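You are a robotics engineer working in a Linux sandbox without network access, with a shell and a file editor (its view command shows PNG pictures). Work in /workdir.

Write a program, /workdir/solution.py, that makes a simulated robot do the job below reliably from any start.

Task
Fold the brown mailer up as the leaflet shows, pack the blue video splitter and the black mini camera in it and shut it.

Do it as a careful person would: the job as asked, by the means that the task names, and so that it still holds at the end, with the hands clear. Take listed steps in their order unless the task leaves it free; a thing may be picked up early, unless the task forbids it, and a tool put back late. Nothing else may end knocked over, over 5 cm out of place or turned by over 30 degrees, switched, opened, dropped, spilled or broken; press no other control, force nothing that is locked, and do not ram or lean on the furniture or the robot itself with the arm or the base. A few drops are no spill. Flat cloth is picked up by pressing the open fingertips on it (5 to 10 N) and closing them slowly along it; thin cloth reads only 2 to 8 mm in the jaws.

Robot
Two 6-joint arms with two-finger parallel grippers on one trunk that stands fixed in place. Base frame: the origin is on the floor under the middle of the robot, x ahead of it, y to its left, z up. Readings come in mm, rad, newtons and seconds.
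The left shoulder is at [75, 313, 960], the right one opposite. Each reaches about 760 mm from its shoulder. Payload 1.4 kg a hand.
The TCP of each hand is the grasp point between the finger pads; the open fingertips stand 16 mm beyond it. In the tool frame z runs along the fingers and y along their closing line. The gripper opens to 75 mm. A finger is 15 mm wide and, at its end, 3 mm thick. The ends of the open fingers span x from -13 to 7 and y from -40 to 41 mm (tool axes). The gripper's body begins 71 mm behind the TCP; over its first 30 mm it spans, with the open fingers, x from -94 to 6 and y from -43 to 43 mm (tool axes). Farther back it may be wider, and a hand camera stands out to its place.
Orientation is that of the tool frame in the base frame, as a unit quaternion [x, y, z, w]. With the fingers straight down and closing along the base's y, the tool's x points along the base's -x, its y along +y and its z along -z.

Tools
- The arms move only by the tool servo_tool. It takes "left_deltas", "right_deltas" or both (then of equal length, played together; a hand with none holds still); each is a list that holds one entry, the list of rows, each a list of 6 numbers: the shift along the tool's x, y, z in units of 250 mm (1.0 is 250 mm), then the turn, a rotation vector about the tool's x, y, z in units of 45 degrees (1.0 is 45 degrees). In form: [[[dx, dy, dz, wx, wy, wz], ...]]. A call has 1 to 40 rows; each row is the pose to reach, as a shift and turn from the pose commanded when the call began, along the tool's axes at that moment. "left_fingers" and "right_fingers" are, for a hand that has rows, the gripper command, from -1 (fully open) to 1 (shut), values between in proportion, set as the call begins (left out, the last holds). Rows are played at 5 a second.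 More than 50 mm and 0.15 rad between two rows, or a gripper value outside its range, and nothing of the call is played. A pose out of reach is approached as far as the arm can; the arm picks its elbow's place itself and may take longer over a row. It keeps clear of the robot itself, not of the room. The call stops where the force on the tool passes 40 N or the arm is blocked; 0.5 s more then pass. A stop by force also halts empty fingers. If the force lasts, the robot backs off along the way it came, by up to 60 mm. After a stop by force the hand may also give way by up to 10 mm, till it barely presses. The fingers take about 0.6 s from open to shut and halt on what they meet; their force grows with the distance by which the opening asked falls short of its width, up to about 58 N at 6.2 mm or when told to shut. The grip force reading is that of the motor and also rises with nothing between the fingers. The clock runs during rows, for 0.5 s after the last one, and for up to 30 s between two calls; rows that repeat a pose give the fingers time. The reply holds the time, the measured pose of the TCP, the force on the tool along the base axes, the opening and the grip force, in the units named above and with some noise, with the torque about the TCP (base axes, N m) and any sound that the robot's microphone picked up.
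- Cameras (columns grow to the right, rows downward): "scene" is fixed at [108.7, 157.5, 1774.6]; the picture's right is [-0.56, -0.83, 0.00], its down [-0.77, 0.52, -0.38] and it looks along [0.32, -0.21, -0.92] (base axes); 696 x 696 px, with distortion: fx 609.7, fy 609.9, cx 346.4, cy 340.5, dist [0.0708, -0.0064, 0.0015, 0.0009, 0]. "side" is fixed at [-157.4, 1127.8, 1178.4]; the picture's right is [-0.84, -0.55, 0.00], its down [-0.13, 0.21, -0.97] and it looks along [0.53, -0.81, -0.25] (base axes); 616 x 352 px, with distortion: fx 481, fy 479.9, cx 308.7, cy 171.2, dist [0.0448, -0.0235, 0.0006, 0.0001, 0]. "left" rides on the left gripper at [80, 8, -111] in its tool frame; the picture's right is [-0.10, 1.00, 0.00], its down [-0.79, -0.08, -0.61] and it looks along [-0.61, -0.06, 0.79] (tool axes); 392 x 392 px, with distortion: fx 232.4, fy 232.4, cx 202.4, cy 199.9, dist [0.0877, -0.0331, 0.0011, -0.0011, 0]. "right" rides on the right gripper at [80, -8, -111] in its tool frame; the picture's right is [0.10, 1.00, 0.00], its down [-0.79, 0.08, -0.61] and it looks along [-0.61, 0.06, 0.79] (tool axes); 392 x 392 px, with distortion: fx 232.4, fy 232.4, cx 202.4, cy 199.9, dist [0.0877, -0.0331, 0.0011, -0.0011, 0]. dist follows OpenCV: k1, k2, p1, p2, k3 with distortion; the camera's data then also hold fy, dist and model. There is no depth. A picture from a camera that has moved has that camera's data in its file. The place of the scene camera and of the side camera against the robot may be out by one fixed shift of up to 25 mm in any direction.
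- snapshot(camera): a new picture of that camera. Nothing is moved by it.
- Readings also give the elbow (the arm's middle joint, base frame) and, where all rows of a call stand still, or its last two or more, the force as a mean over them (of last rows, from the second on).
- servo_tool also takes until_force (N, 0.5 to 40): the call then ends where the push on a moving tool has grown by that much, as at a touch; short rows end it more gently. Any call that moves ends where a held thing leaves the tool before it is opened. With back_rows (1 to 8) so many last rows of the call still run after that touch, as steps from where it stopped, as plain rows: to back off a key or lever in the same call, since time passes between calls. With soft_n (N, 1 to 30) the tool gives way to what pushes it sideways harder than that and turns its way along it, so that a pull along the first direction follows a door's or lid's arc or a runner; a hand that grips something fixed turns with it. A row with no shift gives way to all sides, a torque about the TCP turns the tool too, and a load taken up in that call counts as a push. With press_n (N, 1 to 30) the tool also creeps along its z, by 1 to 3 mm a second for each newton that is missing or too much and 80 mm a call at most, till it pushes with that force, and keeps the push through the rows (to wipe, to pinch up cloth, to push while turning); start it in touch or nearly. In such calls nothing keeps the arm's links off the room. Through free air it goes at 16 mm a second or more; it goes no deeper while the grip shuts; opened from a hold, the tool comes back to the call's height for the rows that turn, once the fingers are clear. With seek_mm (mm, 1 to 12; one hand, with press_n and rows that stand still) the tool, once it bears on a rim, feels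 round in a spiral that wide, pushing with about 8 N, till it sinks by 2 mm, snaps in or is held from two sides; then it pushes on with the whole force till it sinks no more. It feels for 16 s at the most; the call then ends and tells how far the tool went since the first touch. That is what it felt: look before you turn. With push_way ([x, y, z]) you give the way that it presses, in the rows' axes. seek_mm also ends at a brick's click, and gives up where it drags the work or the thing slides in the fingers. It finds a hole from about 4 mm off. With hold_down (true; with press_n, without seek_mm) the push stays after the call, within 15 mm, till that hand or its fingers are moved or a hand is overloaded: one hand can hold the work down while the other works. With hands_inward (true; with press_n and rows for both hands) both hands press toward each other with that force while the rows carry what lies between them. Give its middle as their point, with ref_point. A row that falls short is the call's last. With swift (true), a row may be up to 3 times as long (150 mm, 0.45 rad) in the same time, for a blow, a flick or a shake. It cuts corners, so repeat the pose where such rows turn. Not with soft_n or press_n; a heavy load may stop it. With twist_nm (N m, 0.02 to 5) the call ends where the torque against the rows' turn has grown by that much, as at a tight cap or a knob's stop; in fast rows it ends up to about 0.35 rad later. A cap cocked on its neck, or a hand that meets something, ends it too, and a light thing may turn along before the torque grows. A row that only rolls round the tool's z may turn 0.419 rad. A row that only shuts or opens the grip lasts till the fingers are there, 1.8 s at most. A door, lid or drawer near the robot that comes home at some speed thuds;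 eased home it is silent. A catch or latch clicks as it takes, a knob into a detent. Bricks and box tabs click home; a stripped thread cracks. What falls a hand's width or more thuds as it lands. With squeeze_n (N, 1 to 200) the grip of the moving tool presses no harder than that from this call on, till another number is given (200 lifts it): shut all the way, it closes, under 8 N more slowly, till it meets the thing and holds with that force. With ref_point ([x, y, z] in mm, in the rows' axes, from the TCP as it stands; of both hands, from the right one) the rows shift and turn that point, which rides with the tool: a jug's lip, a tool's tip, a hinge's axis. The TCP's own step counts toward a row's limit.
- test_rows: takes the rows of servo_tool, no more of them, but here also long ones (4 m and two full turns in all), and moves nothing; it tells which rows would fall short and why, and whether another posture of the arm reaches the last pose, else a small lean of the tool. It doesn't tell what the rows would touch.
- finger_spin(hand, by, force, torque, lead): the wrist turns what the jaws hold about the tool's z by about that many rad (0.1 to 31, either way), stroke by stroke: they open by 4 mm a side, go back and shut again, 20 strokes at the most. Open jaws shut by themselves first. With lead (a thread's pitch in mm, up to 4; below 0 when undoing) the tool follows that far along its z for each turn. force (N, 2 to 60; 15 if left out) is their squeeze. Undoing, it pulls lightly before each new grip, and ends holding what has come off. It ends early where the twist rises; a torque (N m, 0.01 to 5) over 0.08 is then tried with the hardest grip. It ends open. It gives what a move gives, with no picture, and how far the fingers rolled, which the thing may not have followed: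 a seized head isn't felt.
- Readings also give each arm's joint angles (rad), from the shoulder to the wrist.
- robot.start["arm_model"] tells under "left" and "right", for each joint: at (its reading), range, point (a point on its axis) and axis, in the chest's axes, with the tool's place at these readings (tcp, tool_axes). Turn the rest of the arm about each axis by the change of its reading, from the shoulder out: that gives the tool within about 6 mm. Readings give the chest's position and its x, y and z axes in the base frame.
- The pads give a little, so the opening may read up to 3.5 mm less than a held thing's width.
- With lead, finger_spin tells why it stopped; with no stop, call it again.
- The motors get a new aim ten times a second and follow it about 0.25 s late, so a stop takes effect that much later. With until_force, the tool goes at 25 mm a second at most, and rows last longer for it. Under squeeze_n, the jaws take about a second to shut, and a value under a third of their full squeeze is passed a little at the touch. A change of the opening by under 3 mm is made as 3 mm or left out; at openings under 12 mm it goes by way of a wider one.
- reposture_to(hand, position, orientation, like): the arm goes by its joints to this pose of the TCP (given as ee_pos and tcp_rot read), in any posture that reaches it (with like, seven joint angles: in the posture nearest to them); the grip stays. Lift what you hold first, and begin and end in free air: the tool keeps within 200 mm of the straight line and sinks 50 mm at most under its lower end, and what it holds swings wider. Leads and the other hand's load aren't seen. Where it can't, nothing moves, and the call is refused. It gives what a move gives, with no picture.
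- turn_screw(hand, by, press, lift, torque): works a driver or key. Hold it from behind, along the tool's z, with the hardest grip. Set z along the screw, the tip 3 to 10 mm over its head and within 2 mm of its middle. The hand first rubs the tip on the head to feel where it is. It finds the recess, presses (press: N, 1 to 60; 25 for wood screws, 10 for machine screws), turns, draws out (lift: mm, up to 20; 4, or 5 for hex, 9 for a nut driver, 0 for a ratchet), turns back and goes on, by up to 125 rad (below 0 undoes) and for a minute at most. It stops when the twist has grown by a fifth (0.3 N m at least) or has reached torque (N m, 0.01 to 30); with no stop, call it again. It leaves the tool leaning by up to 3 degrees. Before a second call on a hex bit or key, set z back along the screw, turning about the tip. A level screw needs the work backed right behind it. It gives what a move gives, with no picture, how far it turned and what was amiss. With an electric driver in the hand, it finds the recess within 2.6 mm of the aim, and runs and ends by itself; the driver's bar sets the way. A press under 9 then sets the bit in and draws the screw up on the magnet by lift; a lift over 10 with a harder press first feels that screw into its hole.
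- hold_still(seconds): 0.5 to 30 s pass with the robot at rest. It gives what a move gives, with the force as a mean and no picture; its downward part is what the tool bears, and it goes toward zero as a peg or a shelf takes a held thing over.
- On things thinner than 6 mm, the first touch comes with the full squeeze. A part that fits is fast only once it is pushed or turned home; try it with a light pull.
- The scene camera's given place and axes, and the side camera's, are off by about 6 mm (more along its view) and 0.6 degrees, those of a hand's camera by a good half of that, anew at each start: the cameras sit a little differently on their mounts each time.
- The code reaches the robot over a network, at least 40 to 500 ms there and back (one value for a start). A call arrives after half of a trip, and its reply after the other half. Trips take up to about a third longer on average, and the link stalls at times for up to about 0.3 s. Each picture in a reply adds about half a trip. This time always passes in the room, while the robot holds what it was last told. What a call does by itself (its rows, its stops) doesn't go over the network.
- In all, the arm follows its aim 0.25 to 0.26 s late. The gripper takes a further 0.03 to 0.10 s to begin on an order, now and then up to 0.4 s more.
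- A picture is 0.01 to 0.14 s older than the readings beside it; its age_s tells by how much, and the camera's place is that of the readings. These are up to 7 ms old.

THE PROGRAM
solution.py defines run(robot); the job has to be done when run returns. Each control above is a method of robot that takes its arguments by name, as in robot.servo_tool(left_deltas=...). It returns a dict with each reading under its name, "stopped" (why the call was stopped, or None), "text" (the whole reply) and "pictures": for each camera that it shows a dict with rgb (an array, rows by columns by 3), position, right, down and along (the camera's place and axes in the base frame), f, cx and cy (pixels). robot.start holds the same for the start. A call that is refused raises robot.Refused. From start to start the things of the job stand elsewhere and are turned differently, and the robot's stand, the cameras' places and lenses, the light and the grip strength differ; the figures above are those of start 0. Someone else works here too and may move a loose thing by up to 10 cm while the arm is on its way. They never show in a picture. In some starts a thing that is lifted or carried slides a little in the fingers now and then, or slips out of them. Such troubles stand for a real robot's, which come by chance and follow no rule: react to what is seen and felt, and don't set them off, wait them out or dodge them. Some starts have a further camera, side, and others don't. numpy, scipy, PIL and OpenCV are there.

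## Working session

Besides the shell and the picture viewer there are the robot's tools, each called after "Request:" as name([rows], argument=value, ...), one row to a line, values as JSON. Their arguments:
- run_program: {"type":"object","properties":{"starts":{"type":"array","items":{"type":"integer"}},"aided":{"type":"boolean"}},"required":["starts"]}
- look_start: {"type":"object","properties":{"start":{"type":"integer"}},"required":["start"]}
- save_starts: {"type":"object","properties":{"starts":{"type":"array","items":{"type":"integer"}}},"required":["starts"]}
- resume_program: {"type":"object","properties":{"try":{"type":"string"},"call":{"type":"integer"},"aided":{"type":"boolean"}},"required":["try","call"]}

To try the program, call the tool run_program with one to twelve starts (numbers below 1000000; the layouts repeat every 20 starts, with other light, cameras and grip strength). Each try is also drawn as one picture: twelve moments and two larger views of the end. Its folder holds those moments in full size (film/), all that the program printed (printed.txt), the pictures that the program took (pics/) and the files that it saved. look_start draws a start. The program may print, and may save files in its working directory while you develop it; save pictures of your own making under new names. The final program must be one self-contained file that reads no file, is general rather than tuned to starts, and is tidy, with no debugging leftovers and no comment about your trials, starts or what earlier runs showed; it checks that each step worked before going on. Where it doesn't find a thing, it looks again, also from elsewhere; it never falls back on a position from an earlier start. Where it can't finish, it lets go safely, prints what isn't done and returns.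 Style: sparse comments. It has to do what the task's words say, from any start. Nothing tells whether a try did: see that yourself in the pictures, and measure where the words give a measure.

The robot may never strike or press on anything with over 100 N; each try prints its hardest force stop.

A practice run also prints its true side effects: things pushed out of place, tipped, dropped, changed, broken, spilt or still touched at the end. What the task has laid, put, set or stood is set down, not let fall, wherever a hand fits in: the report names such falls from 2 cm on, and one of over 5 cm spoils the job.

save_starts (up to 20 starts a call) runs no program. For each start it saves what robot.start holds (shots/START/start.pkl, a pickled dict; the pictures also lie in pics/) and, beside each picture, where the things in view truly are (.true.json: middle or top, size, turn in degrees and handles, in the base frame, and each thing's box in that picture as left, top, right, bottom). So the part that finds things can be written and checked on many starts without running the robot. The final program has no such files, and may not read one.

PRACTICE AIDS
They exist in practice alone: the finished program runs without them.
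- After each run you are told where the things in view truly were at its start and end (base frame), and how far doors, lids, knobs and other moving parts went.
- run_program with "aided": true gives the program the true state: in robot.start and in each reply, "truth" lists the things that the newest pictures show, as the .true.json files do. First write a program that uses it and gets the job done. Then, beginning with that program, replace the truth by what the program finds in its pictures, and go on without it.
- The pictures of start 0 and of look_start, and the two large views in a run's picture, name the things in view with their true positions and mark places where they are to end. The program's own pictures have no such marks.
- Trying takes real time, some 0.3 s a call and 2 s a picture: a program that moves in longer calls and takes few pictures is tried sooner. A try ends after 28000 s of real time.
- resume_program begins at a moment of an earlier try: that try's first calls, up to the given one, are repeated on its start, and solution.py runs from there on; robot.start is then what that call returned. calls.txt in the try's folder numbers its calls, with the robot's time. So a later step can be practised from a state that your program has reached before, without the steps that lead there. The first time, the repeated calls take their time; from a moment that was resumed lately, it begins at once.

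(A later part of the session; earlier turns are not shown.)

```bash
cd /workdir/dev; cat p2_eye.py p3_base.py
```

```text
# ---------------------------------------------------------------- the mailer's shape

U, V, Z = np.eye(3)
CARD = 3.


def blank():
    """Each panel: parent, the way it lies from its crease, and its outline, which begins with that crease."""
    wall = lambda s: [(-105, 59 * s), (105, 59 * s), (105, 127 * s), (-105, 127 * s)]
    corner = [(92, 285), (89.5, 293.5), (84, 300), (75, 303)]
    panels = {'base': (None, V, [(-108.5, -59), (108.5, -59), (108.5, 59), (-108.5, 59)]),
              'front': ('base', -V, wall(-1)), 'back': ('base', V, wall(1)),
              'lid': ('back', V, [(-97, 127), (97, 127), (97, 241.3), (-97, 241.3)]),
              'flap': ('lid', V, [(-92, 241.3), (92, 241.3)] + corner + [(-u, v) for u, v in corner[::-1]])}
    for h, s in (('left', -1), ('right', 1)):
        put = lambda points, t=1: [(u * s, v * t) for u, v in points]
        ear = [(105, 125.5), (105, 62), (155, 62), (159, 66), (159, 110), (133, 124)]
        panels[h + ' front ear'] = ('front', s * U, put(ear, -1))
        panels[h + ' back ear'] = ('back', s * U, put(ear))
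        panels[h + ' wing'] = ('lid', s * U, put([(97, 235), (97, 130), (112, 133), (128, 143), (143, 158.5), (156, 179), (156, 214)]))
        panels[h + ' outer'] = ('base', s * U, put([(108.5, 59.4), (108.5, -59.4), (176.3, -59.4), (176.3, 59.4)]))
        panels[h + ' top'] = (h + ' outer', s * U, put([(176.3, 55), (176.3, -55), (183.1, -55), (183.1, 55)]))
        panels[h + ' inner'] = (h + ' top', s * U, put([(183.1, 55), (183.1, -55), (249.5, -54), (249.5, 54)]))
    return {k: (parent, way, np.array([(u, v, CARD / 2) for u, v in outline])) for k, (parent, way, outline) in panels.items()}


PANELS = blank()
NAMES = list(PANELS)
SLOTS = [np.array([(s * u, t * v, CARD / 2) for u, v in ((99.5, 20), (104, 20), (104, 43), (99.5, 43))])
         for s in (-1, 1) for t in (-1, 1)]


def hinged(folds):
    """Turn and shift of each panel from its place in the flat blank."""
    poses = {}
    for a, (name, (parent, way, outline)) in zip(folds, PANELS.items()):
        R, t = poses[parent] if parent else (np.eye(3), np.zeros(3))
        fold = rx(a * way[1]) if way[1] else ry(-a * way[0])
        poses[name] = R @ fold, t + R @ (outline[0] - fold @ outline[0])
    return np.array([p[0] for p in poses.values()]), np.array([p[1] for p in poses.values()])


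def sides(outline):
    """Start, end and outward normal of each side of a convex outline."""
    a, b = outline, np.roll(outline, -1, 0)
    n = np.cross(b - a, Z) / np.linalg.norm(b - a, axis=1)[:, None]
    return a, b, n * np.sign(((a - outline.mean(0)) * n).sum(1))[:, None]


def inside(outline, points, margin=0.):
    a, _, n = sides(outline)
    return (points @ n.T - (a * n).sum(1)).max(-1) < margin


def marks(gap=5.):
    """Points along all edges: panel, place, outward normal, and the panel that folds there (-1 on a cut edge)."""
    rows = []
    for k, (name, (parent, _, outline)) in enumerate(PANELS.items()):
        for shape, sign in [(outline, 1)] + [(slot, -1) for slot in SLOTS if not parent]:
            for a, b, n in zip(*sides(shape)):
                count = round(np.linalg.norm(b - a) / gap)
                for p in a + (b - a) * (np.arange(count)[:, None] + .5) / max(count, 1):
                    joined = [j for j, other in enumerate(PANELS.values()) if j != k and inside(other[2], p + .5 * n)]
                    if not (name == 'front' and abs(p[0]) < 12 and p[1] < -100):
                        rows.append((k, p, sign * n, max(k, joined[0]) if joined else -1))
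    return [np.array(column) for column in zip(*rows)]


OWNER, PLACE, OUTWARD, CREASE = marks()


# ---------------------------------------------------------------- seeing

class View:
    """A picture and the camera that took it."""

    def __init__(self, picture):
        self.eye = np.array(picture['position'], float)
        self.axes = Rot.from_matrix(np.array([picture[k] for k in ('right', 'down', 'along')]).T).as_matrix()
        self.focal, self.middle = vec(picture['f'], picture.get('fy', picture['f'])), vec(picture['cx'], picture['cy'])
        self.dist = np.array(picture.get('dist', [0] * 5), float)
        self.rgb = cv2.GaussianBlur(picture['rgb'].astype(np.float32), (0, 0), .7)
        self.size = vec(*self.rgb.shape[1::-1])
        self.light = np.log(self.rgb.mean(2) + 8)
        self.warm = np.log((self.rgb[..., 0] + 8) / (self.rgb[..., 2] + 8))
        top = self.rgb.max(2)
        self.dark = top < .3 * np.percentile(top, 92)
        solid = cv2.morphologyEx(self.dark.astype(np.uint8), cv2.MORPH_OPEN, np.ones((7, 7)))
        self.hidden = cv2.dilate(solid, np.ones((9, 9))).astype(np.float32)
        self.tone = np.percentile(self.warm[self.hidden == 0], 85)

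    def project(self, points, eye=None, axes=None):
        d = (points - (self.eye if eye is None else eye)) @ (self.axes if axes is None else axes)
        depth = np.maximum(d[..., 2], .3 * np.linalg.norm(d, axis=-1))
        x, y = d[..., 0] / depth, d[..., 1] / depth
        k1, k2, p1, p2 = self.dist[:4]
        r = np.minimum(x * x + y * y, 1.8)
        s = 1 + k1 * r + k2 * r * r
        return self.middle + self.focal * np.stack([x * s + 2 * p1 * x * y + p2 * (r + 2 * x * x),
                                                    y * s + p1 * (r + 2 * y * y) + 2 * p2 * x * y], -1)

    def ground(self, pixel, z, eye, axes):
        ray = axes @ np.r_[cv2.undistortPoints(((pixel - self.middle) / self.focal)[None, None], np.eye(3), self.dist).ravel(), 1]
        return eye + ray * (z - eye[2]) / min(ray[2], -.01)

    def sample(self, image, pixels, border=0):
        p = pixels.astype(np.float32)
        return cv2.remap(image, p[..., 0], p[..., 1], cv2.INTER_LINEAR, borderValue=border)

    def fingertip(self, guess):
        x, y = int(guess[0]) - 16, int(guess[1]) - 14
        patch = cv2.resize(self.rgb[y:y + 36, x:x + 33].max(2), None, fx=4, fy=4, interpolation=cv2.INTER_CUBIC)
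        mask = (patch < np.percentile(patch, (8, 70)).mean()).astype(np.uint8)
        mask = cv2.morphologyEx(mask, cv2.MORPH_OPEN, cv2.getStructuringElement(cv2.MORPH_ELLIPSE, (13, 13)))
        count, label = cv2.connectedComponents(mask)
        rows, columns = np.nonzero(label == np.bincount(label[-1], minlength=count + 1)[1:].argmax() + 1)
        near = (rows > rows.min(initial=999) + 4) & (rows < rows.min(initial=999) + 16)
        return vec(x + (columns[near].mean() + .5) / 4 - .5, y + rows.min() / 4 - .5) if near.any() else vec(0, 0)

    def edges(self, folds, eye, axes):
        """The marks in sight from eye, in the mailer's frame, and what lies round each."""
        R, t = hinged(folds)
        face = np.sign(((eye - t) * R[:, :, 2]).sum(1) - CARD / 2)
        flat = PLACE + Z * CARD / 2 * face[OWNER, None]
        points = np.einsum('nij,nj->ni', R[OWNER], flat) + t[OWNER]
        outward = np.einsum('nij,nj->ni', R[OWNER], OUTWARD)
        sight = points - eye
        far = np.linalg.norm(sight, axis=1)
        pixels = self.project(points, eye, axes)
        k = np.flatnonzero((np.abs(np.r_[folds, 90])[CREASE] > 35) & (np.abs((sight * R[OWNER, :, 2]).sum(1)) > .1 * far)
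                           & ((pixels > 4) & (pixels < self.size - 5)).all(1))
        covered, backed = np.zeros((2, len(k)), bool)
        rays = np.array([sight[k] + 2.5 * outward[k], sight[k] - 2.5 * outward[k]])
        for j, (_, _, outline) in enumerate(PANELS.values()):
            origin, way = (eye - t[j]) @ R[j], rays @ R[j]
            s = (CARD / 2 - origin[2]) / np.where(np.abs(way[..., 2]) < 1e-6, 1e-6, way[..., 2])
            hit = inside(outline, origin + s[..., None] * way) & (OWNER[k] != j) & (s > 0)
            covered |= hit[1] & (s[1] < 1) | hit[0] & (s[0] < 1 - 8 / far[k])
            backed |= hit[0]
        k, backed = k[~covered], backed[~covered]
        along = self.project(points[k] + np.cross(R[OWNER[k], :, 2], outward[k]), eye, axes) - pixels[k]
        normal = along[:, ::-1] * (1, -1) / (np.linalg.norm(along, axis=1)[:, None] + 1e-9)
        normal *= np.sign(((self.project(points[k] + outward[k], eye, axes) - pixels[k]) * normal).sum(1))[:, None]
        cut = (CREASE[k] < 0) & ((sight[k] * outward[k]).sum(1) < -.15 * far[k])
        return Edges(k, flat[k], points[k], pixels[k], normal, backed, cut)

    def response(self, edges, span):
        """How much each place along each mark's normal looks like the end of a card face."""
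        steps = np.arange(-span - 2, span + 2.1, .5)
        line = edges.pixels[:, None] + steps[:, None] * edges.normal[:, None]
        side = edges.normal[:, None, ::-1] * (1, -1)
        light, warm = (sum(self.sample(image, line + k * side) for k in (-1.2, 0, 1.2)) / 3 for image in (self.light, self.warm))
        dim, pale = light[:, 1:-7] - light[:, 7:-1], warm[:, 1:-7] - warm[:, 7:-1]
        brown = np.clip((np.maximum(warm[:, :-8], warm[:, 1:-7]) - self.tone + .42) / .2, 0, 1)
        value = np.where(edges.cut[:, None], np.maximum(dim, 0) / .5 + pale / .6,
                         np.where(edges.backed[:, None], np.abs(dim) / .25, pale / .3))
        clear = self.sample(self.hidden, line, 1) < .1
        clear = clear[:, :-8] & clear[:, 8:]
        return steps[4:-4], np.tanh(np.maximum(value, 0)) * brown * clear, clear


Edges = namedtuple('Edges', 'number flat points pixels normal backed cut')
POSE, FOLDS = slice(0, 3), slice(33, 33 + len(NAMES))
ERRORS = {'scene': slice(3, 9), 'left': slice(9, 21), 'right': slice(21, 33)}
SLACK = vec(1.5, 1.5, 1.5, .4, .4, .4)


class Belief:
    """The mailer's place and folds, and the errors of the scene camera and the arms, with their covariance."""

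    def __init__(self):
        arm = np.r_[.8, 1.2, 1.5, 2.2, 1.8, 2.5, SLACK]
        self.P = np.diag(np.r_[9, 9, 3, 14, 14, 16, .8, .8, .8, arm, arm, np.full(len(NAMES), .1)] ** 2)
        self.x = np.zeros(len(self.P))
        self.mount = {h: vec(80, 8 * SIGN[h], -111) for h in HANDS}

    def frame(self, x=None):
        x = self.x if x is None else x
        return vec(x[0], x[1], TABLE), rz(x[2])

    def fold(self, name):
        return self.x[FOLDS][NAMES.index(name)]

    def expect(self, folds, doubt=6):
        for name, angle in folds.items():
            self.reset(FOLDS.start + NAMES.index(name), angle, doubt)

    def reset(self, k, value, doubt):
        self.x[k], self.P[k], self.P[:, k] = value, 0, 0
        self.P[k, k] = np.diag(doubt ** 2) if isinstance(k, slice) else doubt ** 2

    def stir(self, shift, turn):
        self.P[POSE, POSE] += np.diag(vec(shift, shift, turn) ** 2)

    def camera(self, view, name, q, x):
        """The camera's place and axes in the base frame."""
        error = x[ERRORS[name]]
        tilt = ex(np.radians(error[-3:]))
        if name == 'scene':
            return view.eye + error[:3], tilt @ view.axes
        tip, R = fk(name, q + np.radians(error[:6]))[:2]
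        return tip + error[6:9] + tilt @ R @ (self.mount[name] - TIP), tilt @ R @ fk(name, q)[1].T @ view.axes

    def relative(self, view, name, q, x):
        (origin, turn), (eye, axes) = self.frame(x), self.camera(view, name, q, x)
        return turn.T @ (eye - origin), turn.T @ axes

    def gauge(self, view, h, q, width):
        """Finds where a hand's camera sits from its open fingertips."""
        axes = fk(h, q)[1].T @ view.axes
        tips = np.array([(6.6, s * (width / 2 + 1.9), 16) for s in (-1, 1)])
        seen = np.array([view.fingertip(p) for p in view.project(tips, self.mount[h], axes)])
        found = least_squares(lambda eye: (view.project(tips, eye, axes) - seen).ravel(), self.mount[h])
        good = np.abs(found.fun).max() < 1 and np.linalg.norm(found.x - self.mount[h]) < 14
        if good:
            self.mount[h] = found.x
        return good

    def match(self, view, name, q, x):
        """Fits the edges from the guess x: the state, its covariance, and which marks were found and which in the open."""
        used = np.r_[POSE, ERRORS[name], FOLDS]
        prior, P = np.linalg.inv(self.P), self.P

        def image(x, edges):
            R, t = hinged(x[FOLDS])
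            k = OWNER[edges.number]
            return view.project(np.einsum('nij,nj->ni', R[k], edges.flat) + t[k], *self.relative(view, name, q, x))

        for share in (1, .55, .3, .15, .08):
            edges = view.edges(x[FOLDS], *self.relative(view, name, q, x))
            if len(edges.number) < 12:
                return self.x, self.P, edges.number[:0], edges.number
            J = np.zeros((len(edges.number), len(x)))
            for k in used:
                J[:, k] = ((image(x + np.eye(len(x))[k] * .01, edges) - edges.pixels) * edges.normal).sum(1) * 100
            doubt = np.clip(np.sqrt(((J @ self.P) * J).sum(1)), 0, 14) * share
            steps, value, clear = view.response(edges, int(2 * doubt.max()) + 3)
            move = np.zeros(len(x))
            for narrow in (1.2, .9, .7, .55, .45):
                width = np.hypot(doubt * narrow, 1.1)
                like = value ** 3 * np.exp(-.5 * ((steps - (J @ move)[:, None]) / width[:, None]) ** 2)
                total = like.sum(1)
                weight = .3 * total / (total + .25) / (1.8 + .15 * width ** 2)
                P = np.linalg.inv(prior + J.T @ (J * weight[:, None]))
                move = P @ (J.T @ (weight * (like * steps).sum(1) / (total + 1e-9)) + prior @ (self.x - x))
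            x = x + move
        near = np.abs(steps - (J @ move)[:, None]) <= 1.5
        return x, P, edges.number[(value * near).max(1) > .35], edges.number[(clear & near).any(1)]

    def sweep(self, view, name, q, shift, turn, best=3):
        """The likeliest places of the mailer within this shift and turn of the believed one."""
        edges = view.edges(self.x[FOLDS], *self.relative(view, name, q, self.x))
        keep = np.flatnonzero(~edges.backed)
        keep = keep[::len(keep) // 130 + 1]
        if len(keep) < 10:
            return []
        eye, axes = self.camera(view, name, q, self.x)
        step = max(shift / 22, 3)
        scale = view.focal[0] / np.linalg.norm(eye - self.frame()[0]) * step
        warm = cv2.GaussianBlur(np.clip(view.warm, view.tone - .4, view.tone), (0, 0), max(scale * .5, 1))
        grid = np.arange(-shift, shift + 1, step)
        shifts = np.stack(np.meshgrid(grid, grid, [0]), -1).reshape(-1, 3)
        guesses = []
        for a in np.arange(-turn, turn + .1, step / 2.5):
            points = edges.points[keep] @ rz(self.x[2] + a).T + self.frame()[0]
            pixels = view.project(points + shifts[:, None], eye, axes)
            c, s = np.cos(np.radians(a)), np.sin(np.radians(a))
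            across = edges.normal[keep] @ vec((c, -s), (s, c)) * (scale * .8 + 1)
            step_down = view.sample(warm, pixels - across) - view.sample(warm, pixels + across)
            score = (np.clip(step_down, -.1, .3) * (view.sample(view.hidden, pixels, 1) < .5)).sum(1)
            guesses.append((score.max(), *shifts[score.argmax(), :2], a))
        chosen = []
        for _, *move in sorted(guesses, reverse=True):
            if all(np.abs((np.array(move) - other) * (1, 1, 2.5)).max() > 2.5 * step for other in chosen):
                chosen.append(np.array(move))
        return [self.x + np.r_[move, np.zeros(len(self.x) - 3)] for move in chosen[:best]]

    def scan(self, view, name, q, x, panel, angles):
        """The angle of this panel's fold that explains the picture best, and by what lead over distant ones."""
        x, seat, scores = x.copy(), self.relative(view, name, q, x), []
        for x[FOLDS.start + NAMES.index(panel)] in angles:
            edges = view.edges(x[FOLDS], *seat)
            _, value, clear = view.response(edges, 2) if len(edges.number) else (0, np.zeros((0, 1)), np.zeros((0, 1)))
            scores.append((value.max(1) - .35 * clear.any(1)).sum())
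        best = np.argmax(scores)
        return angles[best], scores[best] - max(np.array(scores)[np.abs(angles - angles[best]) > 14], default=0)


# ---------------------------------------------------------------- looking and moving in the mailer's frame

SIDE = {'left': -1, 'right': 1}
OTHER = {'left': 'right', 'right': 'left'}
NONE = np.zeros(3)


def stance(h, yaw=0, front=0, out=0):
    """Hand orientation in the mailer's frame: camera turned outward, hand leaning to the front and outward."""
    s = SIDE[h]
    return ry(s * out) @ rx(front) @ rz(s * yaw - 90) @ np.diag([1., -1, -1])


def spoke(way, angle):
    return way * np.cos(np.radians(angle)) + Z * np.sin(np.radians(angle))


class Worker:
    def __init__(self, robot):
        self.body, self.belief = Body(robot), Belief()
        self.arm = self.body.arm

    def world(self, p, O, f=NONE, *own):
        origin, turn = self.belief.frame()
        return (origin + turn @ np.array(p, float), turn @ O, (np.reshape(f, (-1, 3)) @ turn.T).ravel(), *own)

    def local(self, p):
        origin, turn = self.belief.frame()
        return (p - origin) @ turn

    def tip(self, h):
        return self.local(self.arm[h].tip)

    def aim(self, h):
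        return self.local(self.arm[h].aim[0]), self.belief.frame()[1].T @ self.arm[h].aim[1]

    def go(self, ways, jaws=None, **options):
        return self.body.move({h: [self.world(*w) for w in way] for h, way in ways.items()}, jaws, **options)

    def lean(self, h, points, yaw=0, out=0, least=0):
        """The least lean to the front at which the hand reaches all these points."""
        margin = lambda front: min(ik(h, *self.world(p, stance(h, yaw, front, out))[:2])[1] for p in points)
        leans = range(least, 56, 4)
        return next((a for a in leans if margin(a) > .12), max(leans, key=margin))

    def up(self, h, z=100):
        p, O = self.aim(h)
        return [((p[0], p[1], max(z, p[2])), O)]

    def see(self, name, shift=0, turn=0, view=None):
        """Takes a picture and fits the mailer to it, allowing for this much shift and turn."""
        belief = self.belief
        view = view or View(self.body.look(name))
        q = self.arm[name].q if name in HANDS else None
        if name in HANDS:
            belief.reset(slice(ERRORS[name].stop - 6, ERRORS[name].stop), 0, SLACK)
        belief.stir(min(shift, 6) + .5, min(turn, 3) + .3)
        good = lambda fit: len(fit[2]) > max(30, .55 * len(fit[3]))
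        fit = belief.match(view, name, q, belief.x)
        if not good(fit) or shift > 6:
            kept, spread = belief.x, belief.P.copy()
            belief.stir(8, 3)
            for guess in belief.sweep(view, name, q, max(shift, 40), max(turn, 14)):
                belief.x = guess
                fit = max(fit, belief.match(view, name, q, guess), key=lambda f: len(f[2]) - 8 * (f is not fit))
            belief.x, belief.P = kept, spread
        self.last = (view, name, q, fit)
        if good(fit):
            belief.x, belief.P = fit[:2]
            for h in HANDS:
                self.arm[h].correct(belief.x[ERRORS[h]])
        return good(fit)

    def measure(self, name, panel, low, high):
        """The angle of a fold that may lie anywhere in this range."""
        belief, view = self.belief, View(self.body.look(name))
        self.see(name, 5, 2, view)
        q = self.arm[name].q if name in HANDS else None
        angle, self.lead = belief.scan(view, name, q, belief.x, panel, np.arange(low, high + 1, 3.))
        belief.expect({panel: angle}, 3)
        self.see(name, view=view)
        return belief.fold(panel)

    def survey(self):
        spot = lambda x, y, z=1000: (vec(x, y, z), DOWN, NONE)
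        self.body.move({h: [spot(min(arm.tip[0], 250), arm.tip[1]), spot(235, 290 * SIGN[h])] for h, arm in self.arm.items()},
                       {h: 75 for h in HANDS})
        self.belief.reset(POSE, (370, 0, -90), vec(30, 30, 5))
        if not self.see('scene', 180, 60):
            raise Failed('the mailer was not found')
        for h in HANDS:
            s = SIDE[h]
            self.body.move({h: [spot(250, 200 * SIGN[h])]})
            O = stance(h, 0, self.lean(h, [(85 * s, 15, 150)]), 0)
            self.go({h: [((85 * s, 15, 150), O)]}, rest=1)
            view = View(self.body.look(h))
            self.belief.gauge(view, h, self.arm[h].q, self.arm[h].width)
            self.see(h, view=view)
            if h == 'left':
                self.go({h: [((-150, 30, 150), stance(h, 0, 10, 5))]})

    def rise(self, *hands, z=110):
        low = [h for h in hands if self.aim(h)[0][2] < z - 30]
        if low:
            self.go({h: self.up(h, z) for h in low})

    def pressing(self, u, v, O, force):
        return [((u, v, 100), O), ((u, v, 22), O), ((u, v, 6), O, NONE, 8), ((u, v, 3), O, -force * Z, 8)]
```

```bash
cd /workdir/dev; cat p4_fold.py p6_lid.py m7.py
```

```text
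# ---------------------------------------------------------------- folding

class Folder(Worker):
    def pry(self, h, hinge, way, length, O, force, lift, upto):
        """Lands an open finger beside a flat panel, leans its pad on the edge and raises it by friction."""
        outer = 16 * O[:, 1] * np.sign(O[:, 1] @ way)
        pad = lambda p, f=NONE, *own: (p - outer, O, np.r_[f, np.cross(outer, f)], *own)
        hinge = hinge * (1, 1, 0)
        spot = hinge + way * (length + 6)
        self.go({h: [pad(spot + 35 * Z), pad(spot + 10 * Z, NONE, 15)]}, {h: 32}, rest=1)
        self.see(h, 3, 1)
        self.go({h: [pad(spot + 2 * Z, NONE, 5), pad(spot, -2 * Z, 5)]})
        hinge[2] = (self.tip(h) + outer)[2]
        for k in range(3):
            self.go({h: [pad(hinge + way * (length - 2), -(3 + k) * way - (2 - .5 * k) * Z, 3)]})
            reach = (self.tip(h) + outer - hinge) @ way
            if reach < length:
                break
        row = lambda a, share=1: pad(hinge + spoke(way, a) * (reach - 1), -force * spoke(way, a) + spoke(way, a + 90) * lift * share)
        start = np.degrees(15 / length)
        self.go({h: [pad(hinge + way * (reach - 1), -force * way - 2 * Z)] * 2 + [row(start * k, k) for k in (.25, .5, .75, 1)]})
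        if np.linalg.norm(self.tip(h) + outer - hinge) > reach - 14:
            self.go({h: [row(a) for a in np.linspace(start, upto, 7)[1:]]}, step=10, rest=1)
        end = self.tip(h) + outer
        self.go({h: [pad(end - 4 * Z + 6 * way), pad(end + 20 * way), pad(end + 22 * way + 16 * Z)]}, step=12)

    def lift(self, h, hinge, way, length, O, force, lift, angles, width):
        """Leans a pad on the edge of a panel that stands a little off the table, and raises it further."""
        outer = width / 2 * O[:, 1] * np.sign(O[:, 1] @ way)
        depth = min(length * spoke(way, angles[0])[2] - 3, 16)
        pad = lambda a, gap, f=NONE: (hinge + length * spoke(way, a) - depth * (Z + way * abs(O[2, 1])) + gap * way - outer,
                                      O, np.r_[f, np.cross(outer, f)])
        row = lambda a, share: pad(a, -1, -force * spoke(way, a) + spoke(way, a + 90) * lift * share)
        self.go({h: [(pad(angles[0], 14)[0] + 40 * Z, O), pad(angles[0], 14)]}, {h: width}, step=25)
        self.go({h: [pad(angles[0], 0), row(angles[0], 0)] + [row(a, 1) for a in np.linspace(*angles, 9)[1:]]}, step=10, rest=2)
        p = self.tip(h)
        self.go({h: [(p + 8 * way - 6 * Z, O), (p + 34 * way - 6 * Z, O), (p + 36 * way + 20 * Z, O)]}, step=15)

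    def arc(self, hinge, way, length, angles, O, push, overlap=13):
        """Carries a raised panel round its crease: by its edge while it rises, by its face from there on."""
        def row(a):
            p = length * spoke(way, a) - overlap * Z + 4 * way if a < 90 else (length - overlap) * spoke(way, a) + 4 * spoke(way, a - 90)
            along = max(a + 90, 150)
            return np.maximum(hinge + p, (-999, -999, 6)), O(a), push * spoke(way, along) / np.sin(np.radians(along - a))
        return [row(a) for a in angles]

    def back_ear(self, h):
        s, o, name = SIDE[h], OTHER[h], h + ' back ear'
        hinge, way = vec(105 * s, 82, CARD / 2), s * U
        front = self.lean(h, [(172 * s, 82, 90), (65 * s, 82, 90)], out=10, least=4)
        O = lambda a: stance(h, 0, front, np.interp(a, (90, 150), (15, 5)))
        hold = stance(o, 15, self.lean(o, [(-62 * s, 40, 100)], 15, 14), 14)
        self.go({h: self.up(h) + [((150 * s, 82, 90), O(0))], o: self.up(o) * 3 + self.pressing(-62 * s, 40, hold, 18)}, {h: 0, o: 0})
        self.pry(h, hinge, way, 54, O(0), 4.5, 1.8, 60)
        self.belief.expect({name: 24}, 10)
        a = self.measure(h, name, 0, 60)
        rows = self.arc(hinge, way, 54, np.linspace(a, 170, 10), O, 2)
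        self.go({h: [(rows[0][0] + 16 * way + 30 * Z, O(a)), (rows[0][0] + 16 * way, O(a))] + rows + [((65 * s, 82, 7), O(170), -4 * Z)]},
                {h: 0}, step=20, rest=4)
        self.go({h: self.arc(hinge, way, 54, (150, 125, 100, 80), O, 0) + [((128 * s, 82, 85), O(0))]}, step=25)
        self.belief.expect({name: 92}, 6)
        self.measure(h, name, 0, 120)

    def ear_pose(self, h, wall, front):
        """The hand on a back ear, with the back wall at this angle."""
        O = stance(h, 0, front)
        return vec(105 * SIDE[h], 59, 1.5) + 52 * spoke(V, 46 + wall) + 10 * O[:, 2], O

    def ear_lean(self, h, wall):
        return self.lean(h, [self.ear_pose(h, wall, 0)[0] + Z * z for z in (0, 70)], least=int(max(wall - 60, -12)))

    def take_ear(self, h):
        lean = self.ear_lean(h, self.belief.fold('back'))
        off = lambda d: (self.ear_pose(h, self.belief.fold('back'), lean)[0] - d * stance(h, 0, lean)[:, 2], stance(h, 0, lean))
        self.rise(h)
        self.go({h: self.up(h, 110) + [off(80), off(42)]}, {h: 45}, rest=1)
        self.see(h, 3, 1)
        self.go({h: [off(0)]}, step=20)
        self.go({}, {h: 0}, rest=3)
        return lean

    def leave_ear(self, h):
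        p, O = self.aim(h)
        self.go({h: [(p, O)]}, {h: 35}, rest=2)
        self.go({h: [(p - 40 * O[:, 2] + 10 * Z, O), (p - 50 * O[:, 2] + 35 * Z, rx(6) @ O)]})

    def raise_back(self, lean, goal=None):
        """Both hands turn the back wall upright by its ears, stroke by stroke, and carry the mailer to the goal."""
        wall, start = self.belief.fold('back'), self.belief.x[POSE].copy()
        pose = lambda h, more=0: self.ear_pose(h, wall + more, lean[h] + more)
        while True:
            gain, ways = min(92 - wall, 58 - max(lean.values())), {h: [] for h in HANDS}
            for k in np.linspace(.125, 1, 8):
                if goal is not None:
                    self.belief.x[POSE] = start + (goal - start) * np.clip((k - .25) / .75, 0, 1)
                for h in HANDS:
                    ways[h].append(self.world(*pose(h, gain * min(1, k * 1.15)), -2.5 * Z))
            self.body.move(ways, step=25, rest=2)
            wall, goal, lean = wall + gain, None, {h: a + gain for h, a in lean.items()}
            self.belief.expect({'back': wall}, 4)
            if wall > 89:
                return lean
            for h in HANDS:
                self.go({h: [pose(h)]}, {h: 24}, rest=1)
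                lean[h] = self.ear_lean(h, wall)
                self.go({h: [pose(h)]})
                self.go({}, {h: 0}, rest=3)

    def rock(self, way, edge, beyond, force, angle):
        """Both hands tilt the mailer over an edge of its base, so that the table bends the panel beyond that edge."""
        held, pivot = {h: self.aim(h) for h in HANDS}, edge * way

        def row(h, a, share):
            R, f = ex(np.cross(Z, way) * np.radians(a)), -force * share * Z
            p = pivot + R @ (held[h][0] - pivot)
            return p - (1.2 * way + abs(way[0]) * V) * a, R @ held[h][1], np.r_[f, np.cross((beyond * way - (p - pivot) * np.abs(way)), f)]
        angles = np.linspace(0, angle, 8)
        self.go({h: [row(h, a, min(a / 12, 1)) for a in angles] for h in HANDS}, rest=6)
        self.go({h: [row(h, a, .5) for a in angles[-2::-1]] for h in HANDS})

    def square_up(self, goal):
        lean = self.raise_back({h: self.take_ear(h) for h in HANDS}, goal)
        self.rock(-V, 59, 38, 3.5, 40)
        self.leave_ear('right')
        self.go({'left': [self.ear_pose('left', 92 - less, lean['left'] - less) for less in (12, 24, 34)]})
        self.belief.expect({'back': 58, 'front': 15}, 4)
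        self.see('right', 12, 4)
        self.hold_base()
        self.leave_ear('left')
        self.belief.expect({'back': 43}, 6)
        self.measure('left', 'back', 0, 70)

    def hold_base(self):
        hold = stance('right', 90, 0, 25)
        self.go({'right': self.up('right', 120) + [((85, 10, 120), hold)] + self.pressing(52, 33, hold, 28)}, {'right': 24})

    def front_wall(self):
        h, hinge = 'left', vec(-62, -59, CARD / 2)
        low = stance(h, 90, 14, 5)
        self.go({h: self.up(h, 110) + [((-120, -50, 110), stance(h, 60, 6, 15)), ((-62, -115, 80), low)]}, {h: 40}, rest=1)
        a = self.measure(h, 'front', 0, 60)
        self.lift(h, hinge, -V, 68, low, 4.5, 4, (a, 72), 40)
        self.belief.expect({'front': 30}, 10)
        a = self.measure(h, 'front', 0, 60)
        O = lambda a: stance(h, 90, np.interp(a, (25, 60, 90, 150), (10, 14, 14, 5)), np.interp(a, (20, 90), (10, 25)))
        rows = self.arc(hinge, -V, 68, np.linspace(a, 170, 12), O, 4.5)
        self.go({h: [(rows[0][0] - 14 * V + 30 * Z, O(a)), (rows[0][0] - 14 * V, O(a))] + rows + [((-62, -8, 7), O(170), -8 * Z)]},
                {h: 0}, step=20, rest=5)
        self.go({h: self.arc(hinge, -V, 68, (150, 125, 100, 80), O, 0) + [((-72, -85, 105), O(80))]}, step=25)
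        self.belief.expect({'front': 92}, 6)
        if self.measure(h, 'front', 0, 120) < 70:
            raise Failed('front')

    def pinch_front(self, h):
        O = stance(h, 90, 0, 25)
        grip = lambda z: (vec(72 * SIDE[h], -59, 1.5) + 40 * spoke(-V, self.belief.fold('front')) + z * Z, O)
        self.go({h: self.up(h, 110) + [grip(68), grip(42)]}, {h: 50}, rest=1)
        self.see(h, 3, 1)
        self.go({h: [grip(0)]}, step=25)
        self.go({}, {h: 0}, rest=3)
        self.go({h: [(*grip(0), -10 * Z)]})

    def leave_front(self, h):
        p, O = self.aim(h)
        self.go({h: [(p, O)]})
        self.go({}, {h: 45}, rest=1)
        self.go({h: [(p + 70 * Z, O)]})

    def front_ear(self, h):
        s, name, O = SIDE[h], h + ' front ear', stance(h, 10, 8, 10)
        at = lambda out, back, z=44: ((s * (105 + out), -59 + back, z), O)
        self.rise(h)
        self.go({h: self.up(h, 115) + [at(38, -42, 115), at(38, -42, 80)]}, {h: 0})
        self.see(h, 3, 1)
        path = [at(38, -42), at(38, -15), at(30, 10), at(15, 27), at(0, 32), at(-20, 28), at(-34, 18)]
        self.go({h: path + [(*at(-39, 8), -3 * V)]}, step=20, rest=5)
        self.go({h: path[:3:-1] + [at(16, 32), at(22, 28, 110)]}, step=25)
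        self.belief.expect({name: 92}, 6)
        self.measure(h, name, 0, 120)

    def front_ears(self):
        self.pinch_front('left')
        self.front_ear('right')
        self.pinch_front('right')
        self.leave_front('left')
        self.front_ear('left')

    def hold_back_wall(self):
        lean = {'left': self.take_ear('left')}
        self.leave_front('right')
        lean['right'] = self.take_ear('right')
        self.raise_back(lean)
        for h in HANDS:
            self.rock(SIDE[h] * U, 108.5, 30, 2, 38)
            self.belief.expect({h + ' outer': 14}, 4)
        self.go({'right': [(*self.aim('right'), -14 * Z)]})
        self.leave_ear('left')

    def side_wall(self, h):
        s, v = SIDE[h], -12
        way, foot = s * U, vec(108.5 * s, v, CARD / 2)
        O = lambda a: stance(h, 0, np.interp(a, (20, 60), (8, 25)), 12)
        self.go({h: self.up(h, 120) + [((200 * s, v - 10, 110), O(60)), ((215 * s, v - 10, 100), O(0))]}, {h: 60}, rest=1)
        a = self.measure(h, h + ' outer', 0, 40)
        self.lift(h, foot, way, 141, O(0), 2.2, 1.2, (a, 68), 60)
        self.belief.expect({h + ' outer': 30}, 6)
        self.belief.expect({h + ' top': 2, h + ' inner': 2}, 4)
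        a = self.measure(h, h + ' outer', 0, 60)
        rows = self.arc(foot, way, 141, np.linspace(a, 92, 8), O, 1.2, 17)
        self.go({h: [(rows[0][0] + 14 * way + 30 * Z, O(a)), (rows[0][0] + 14 * way, O(a))] + rows}, {h: 0}, step=22)
        O = stance(h, 0, 25, 0)
        inner = lambda u, z, width, f=NONE: (vec((u + width / 2) * s, v, z), O, f)
        self.go({h: [inner(92, 110, 0, -2 * way), inner(82, 98, 0, -2 * way - Z)]}, step=12)
        self.go({h: [inner(78, 95, 60, -2 * way - Z)]}, {h: 60}, step=12, rest=1)
        self.go({h: [inner(77, 74, 60, -way - 4 * Z), inner(72, 55, 60, -4 * Z), inner(70, 38, 60, -3 * Z)]}, step=12)
        v, O = 34, stance(h, 0, 47, 0)
        self.go({h: [inner(80, 33, 42, -Z)]}, {h: 42}, step=12, rest=1)
        self.go({h: [inner(105, 31, 0)]}, {h: 0}, step=8, rest=3)
        self.go({}, {h: 0}, rest=1, squeeze_n=6)
        self.go({h: [inner(105, 26, 0, -12 * Z), inner(105, 18, 0, -16 * Z)]}, step=3, rest=2)
        self.go({h: [inner(105, 16, 0, -24 * Z)]}, step=3, rest=3)
        self.go({h: [(self.tip(h) + 2 * Z, O)]}, {h: 0}, squeeze_n=200)
        self.belief.expect({h + ' outer': 90, h + ' top': 90, h + ' inner': 90, h + ' front ear': 90, h + ' back ear': 90}, 2)


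# ---------------------------------------------------------------- shutting

HINGE = vec(0, 59, 69.5)
LID, SPAN = 114.3, 55


class Closer(Packer):
    def on_wing(self, h, lid, wing, point):
        """A point given from a wing's crease (out, behind, along), and the wing's turn."""
        s = SIDE[h]
        turn = rx(lid) @ rz(-s * wing)
        return HINGE + 97 * s * U + turn @ (vec(*point) * (s, 1, 1)), turn

    def wing_pose(self, h, wing, back=0):
        p, turn = self.on_wing(h, self.belief.fold('lid'), wing, (36, 0, 72))
        O = turn @ stance(h, 90, 0, 43)
        return p - back * O[:, 2], O

    def take_wing(self, h):
        self.route(h, *self.world(*self.wing_pose(h, 0, 60))[:2], 50)
        self.see(h, 3, 1)
        self.go({h: [self.wing_pose(h, 0, 40), self.wing_pose(h, 0)]}, step=20)
        self.go({}, {h: 0}, rest=3)

    def flap_pose(self, lid, flap, back=0, push=0):
        O = rx(lid + flap) @ stance('left', 90, 0, 40)
        p = HINGE + rx(lid) @ (LID * Z) + rx(lid + flap) @ (-52, 0, 33)
        return p - back * O[:, 2], O, push * rx(lid) @ V

    def crease_flap(self):
        h = 'left'
        self.pinch_front('right')
        lid, flap = self.belief.fold('lid'), self.belief.fold('flap')
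        self.route(h, *self.world(*self.flap_pose(lid, flap, 65))[:2], 50)
        self.see(h, 3, 1)
        self.go({h: [self.flap_pose(lid, flap, 45), self.flap_pose(lid, flap)]}, step=20)
        self.go({}, {h: 0}, rest=3)
        self.go({h: [self.flap_pose(*angles, 0, push) for angles, push in (((0, 20), 2), ((-4, 40), 3), ((-12, 60), 4), ((-20, 80), 4))]})
        self.go({h: [self.flap_pose(*angles, 0, push) for angles, push in (((-28, 100), 4), ((-33, 113), 4))]}, rest=2)
        self.go({h: [self.flap_pose(*angles) for angles in ((-20, 85), (-8, 62), (4, 56))]})
        self.go({}, {h: 22}, rest=1)
        self.go({h: [self.flap_pose(0, 58, 60)]})
        self.belief.expect({'flap': 56, 'lid': -3}, 5)
        self.leave_front('right')

    def crease_wings(self):
        for h in HANDS:
            self.take_wing(h)
        for angles in ((15, 30, 45), (60, 76), (60, 40)):
            self.go({h: [self.wing_pose(h, w) for w in angles] for h in HANDS}, rest=2)
        self.go({}, {h: 18 for h in HANDS}, rest=1)
        self.go({h: [self.wing_pose(h, 38, 45)] for h in HANDS})
        self.belief.expect({h + ' wing': 36 for h in HANDS}, 6)

    def astride_wing(self, h, lid, wing, gap=0, push=0, down=0):
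        """A hand with one fingertip on the wing's outer face and the other behind the lid."""
        p, turn = self.on_wing(h, lid, wing, (np.interp(wing, (36, 90), (40, 35)), 1.5 + gap, 80 - 2 * down))
        O = rx(lid) @ stance(h, -43, 0, 20) @ ry(.5 * lid)
        return p - SPAN / 2 * O[:, 1] * np.sign(O[0, 1]) * SIDE[h], O, -push * turn[:, 1] + down * rx(lid) @ (0, -.7, -1)

    def tuck_wings(self):
        lid, wing = self.belief.fold('lid'), {h: self.belief.fold(h + ' wing') for h in HANDS}
        for h in HANDS:
            p, O, _ = self.astride_wing(h, lid, wing[h], 16)
            self.go({h: [(p + (25 * SIDE[h], -25, 85), stance(h, 20, 15, 25)), (p + 62 * Z, O)]}, {h: SPAN})
        self.go({h: [self.astride_wing(h, lid, wing[h], 16)] + [self.astride_wing(h, lid, w, 0, (w - 36) / 14) for w in (wing[h], 55, 70)]
                 for h in HANDS}, step=15, rest=1)
        self.go({h: [self.astride_wing(h, lid, w, 0, 3) for w in (85, 96)] for h in HANDS}, step=10, rest=1)
        for angles in ((0, 8, 16), (24, 32), (42, 52)):
            self.go({h: [self.astride_wing(h, a, 96, 0, 2.5, 2) for a in angles] for h in HANDS}, step=12, rest=1)
        away = {h: self.astride_wing(h, 52, 96) for h in HANDS}
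        self.go({h: [(p + (14 * SIDE[h], 6, 14), O), (p + (55 * SIDE[h], 10, 75), O)] for h, (p, O, _) in away.items()}, step=20)
        self.belief.expect({h + ' wing': 90 for h in HANDS}, 3)
        self.belief.expect({'lid': 42}, 6)

    def cage(self, lid, flap):
        """The left hand astride the lid's front corner: its pose, and its opening."""
        corner = HINGE + rx(lid) @ (-15, 0, LID)
        front, rear = corner + rx(lid + flap) @ (0, 1.5, 39), corner + rx(lid) @ (0, 1.5, -28)
        chord = rear - front
        O = rx(np.degrees(np.arctan2(chord[2], chord[1]))) @ stance('left', 90, 0, 18)
        return ((front + rear) / 2, O, rx(lid) @ -V), np.linalg.norm(chord)

    def tuck_flap(self):
        h = 'left'
        (p, O, f), width = self.cage(47, 60)
        self.go({'right': [((230, -40, 130), stance('right', 30, 10, 10))], h: [((-100, -20, 215), stance(h, 60, 10, 15)), (p + 65 * Z, O)]}, {h: width + 6}, rest=1)
        self.see(h, 3, 1)
        self.go({h: [(p + 25 * Z, O), (p, O, 2 * f)]}, step=10, rest=1)
        for lid, flap in ((48, 75), (48, 90), (48, 103), (48, 116)):
            (p, O, f), width = self.cage(lid, flap)
            self.go({h: [(p, O, 2.5 * f)]}, {h: width}, rest=1)
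        for lid in (57, 66):
            (p, O, f), width = self.cage(lid, 116)
            self.go({h: [(p, O, 3 * f)]}, step=6, rest=1)
        self.go({}, {h: width + 10}, rest=1)
        self.go({h: [(p - 45 * O[:, 2] + 15 * Z, O)]}, step=15)

    def press_lid(self):
        h, O = 'left', stance('left', 90, 10, 10)
        at = lambda lid, force=0, over=3: (HINGE + rx(lid) @ (0, over, 95), O, -force * Z)
        self.go({h: [at(64, 0, 40), at(64)] + [at(lid, 4) for lid in (72, 80, 88)] + [at(90, 10)]}, {h: 0}, step=12, rest=4)
        self.go({h: [at(90, 0, 15), at(90, 0, 90)]}, step=20)
        self.body.wait(3)
class Job(Closer): pass
CHEAT[0]=True
SHY={0:578,1:478,2:578,3:528,4:528,5:528,6:478,7:528,8:528,9:428,10:578,11:428,12:578,13:428,14:578,15:528,16:528,17:528,18:478,19:528}
_spot=Packer.spot
def _sp(self,name,thing,floor=TABLE):
    dry='dry' in os.getcwd()
    x=None if dry else _spot(self,name,thing,floor)
    t=[t for t in things(self.body.robot.start if dry else REC[-1]['r']) if t['name'].endswith(thing.name[4:])]
    if dry: return vec(*t[0]['centre'][:2],t[0]['yaw']) if not hasattr(self,'staged') or self.staged[0] is not thing else self.staged[1]
    log('  SPOT',name,thing.name,None if x is None else v3(x),'%.2f'%find.score,'true',[(v3(t['centre']),t['yaw'],t['tilt']) for t in t],'local',None if x is None else v3(self.local(np.r_[x[:2],740])))
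    return x
Packer.spot=_sp
_cg=Packer.choose_grip
def _c(self,thing,place):
    g=_cg(self,thing,place); R=grasp(*g); log('  GRIP',v3(g),'room %.0f'%self.room(thing.hand,self.grip_pose(place,R,62),R))
    if 'dry' in os.getcwd(): print('   grip',thing.name,v3(place),v3(g),'room %.0f'%self.room(thing.hand,self.grip_pose(place,R,62),R))
    return g
Packer.choose_grip=_c
if 'dry' in os.getcwd() or 1:
    _h=Packer.holds; Packer.holds=lambda s,h:'dry' in os.getcwd() or _h(s,h)
    _pk=Packer.pick
    def _p(s,thing,place):
        s.staged=(thing,place); return _pk(s,thing,place)
    Packer.pick=_p
    _put=Packer.put
    def _pt(s,h,foot,O):
        s.staged=(s.staged[0],np.r_[s.world(foot,DOWN)[0][:2],s.belief.x[2]+90+25*SIDE[h]]); return _put(s,h,foot,O)
    Packer.put=_pt
def snap(j,*cams):
    for c in cams: j.body.look(c)
def setup(j):
    j.edge=SHY[startno()%20]-786; j.folded=True
    if 'dry' in os.getcwd():
        j.belief.x[:3]=(395,j.edge+315,-90); j.go({h:[((105*SIDE[h],-10,125),stance(h,0,35))] for h in HANDS})
TODO=[('end',setup),('park',lambda j:j.park(*HANDS)),('splitter',lambda j:(j.pack(SPLITTER),j.park('right'))),('camera',lambda j:(j.pack(CAMERA),j.route('left',*j.world((-215,-20,150),stance('left',60,10,20))[:2]))),
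 ('flap',lambda j:j.crease_flap()),('wings',lambda j:j.crease_wings()),('tuckw',lambda j:j.tuck_wings()),('tuckf',lambda j:j.tuck_flap()),('press',lambda j:j.press_lid())]
def run(robot): stages(robot,TODO,('023_start13','flap'))
```

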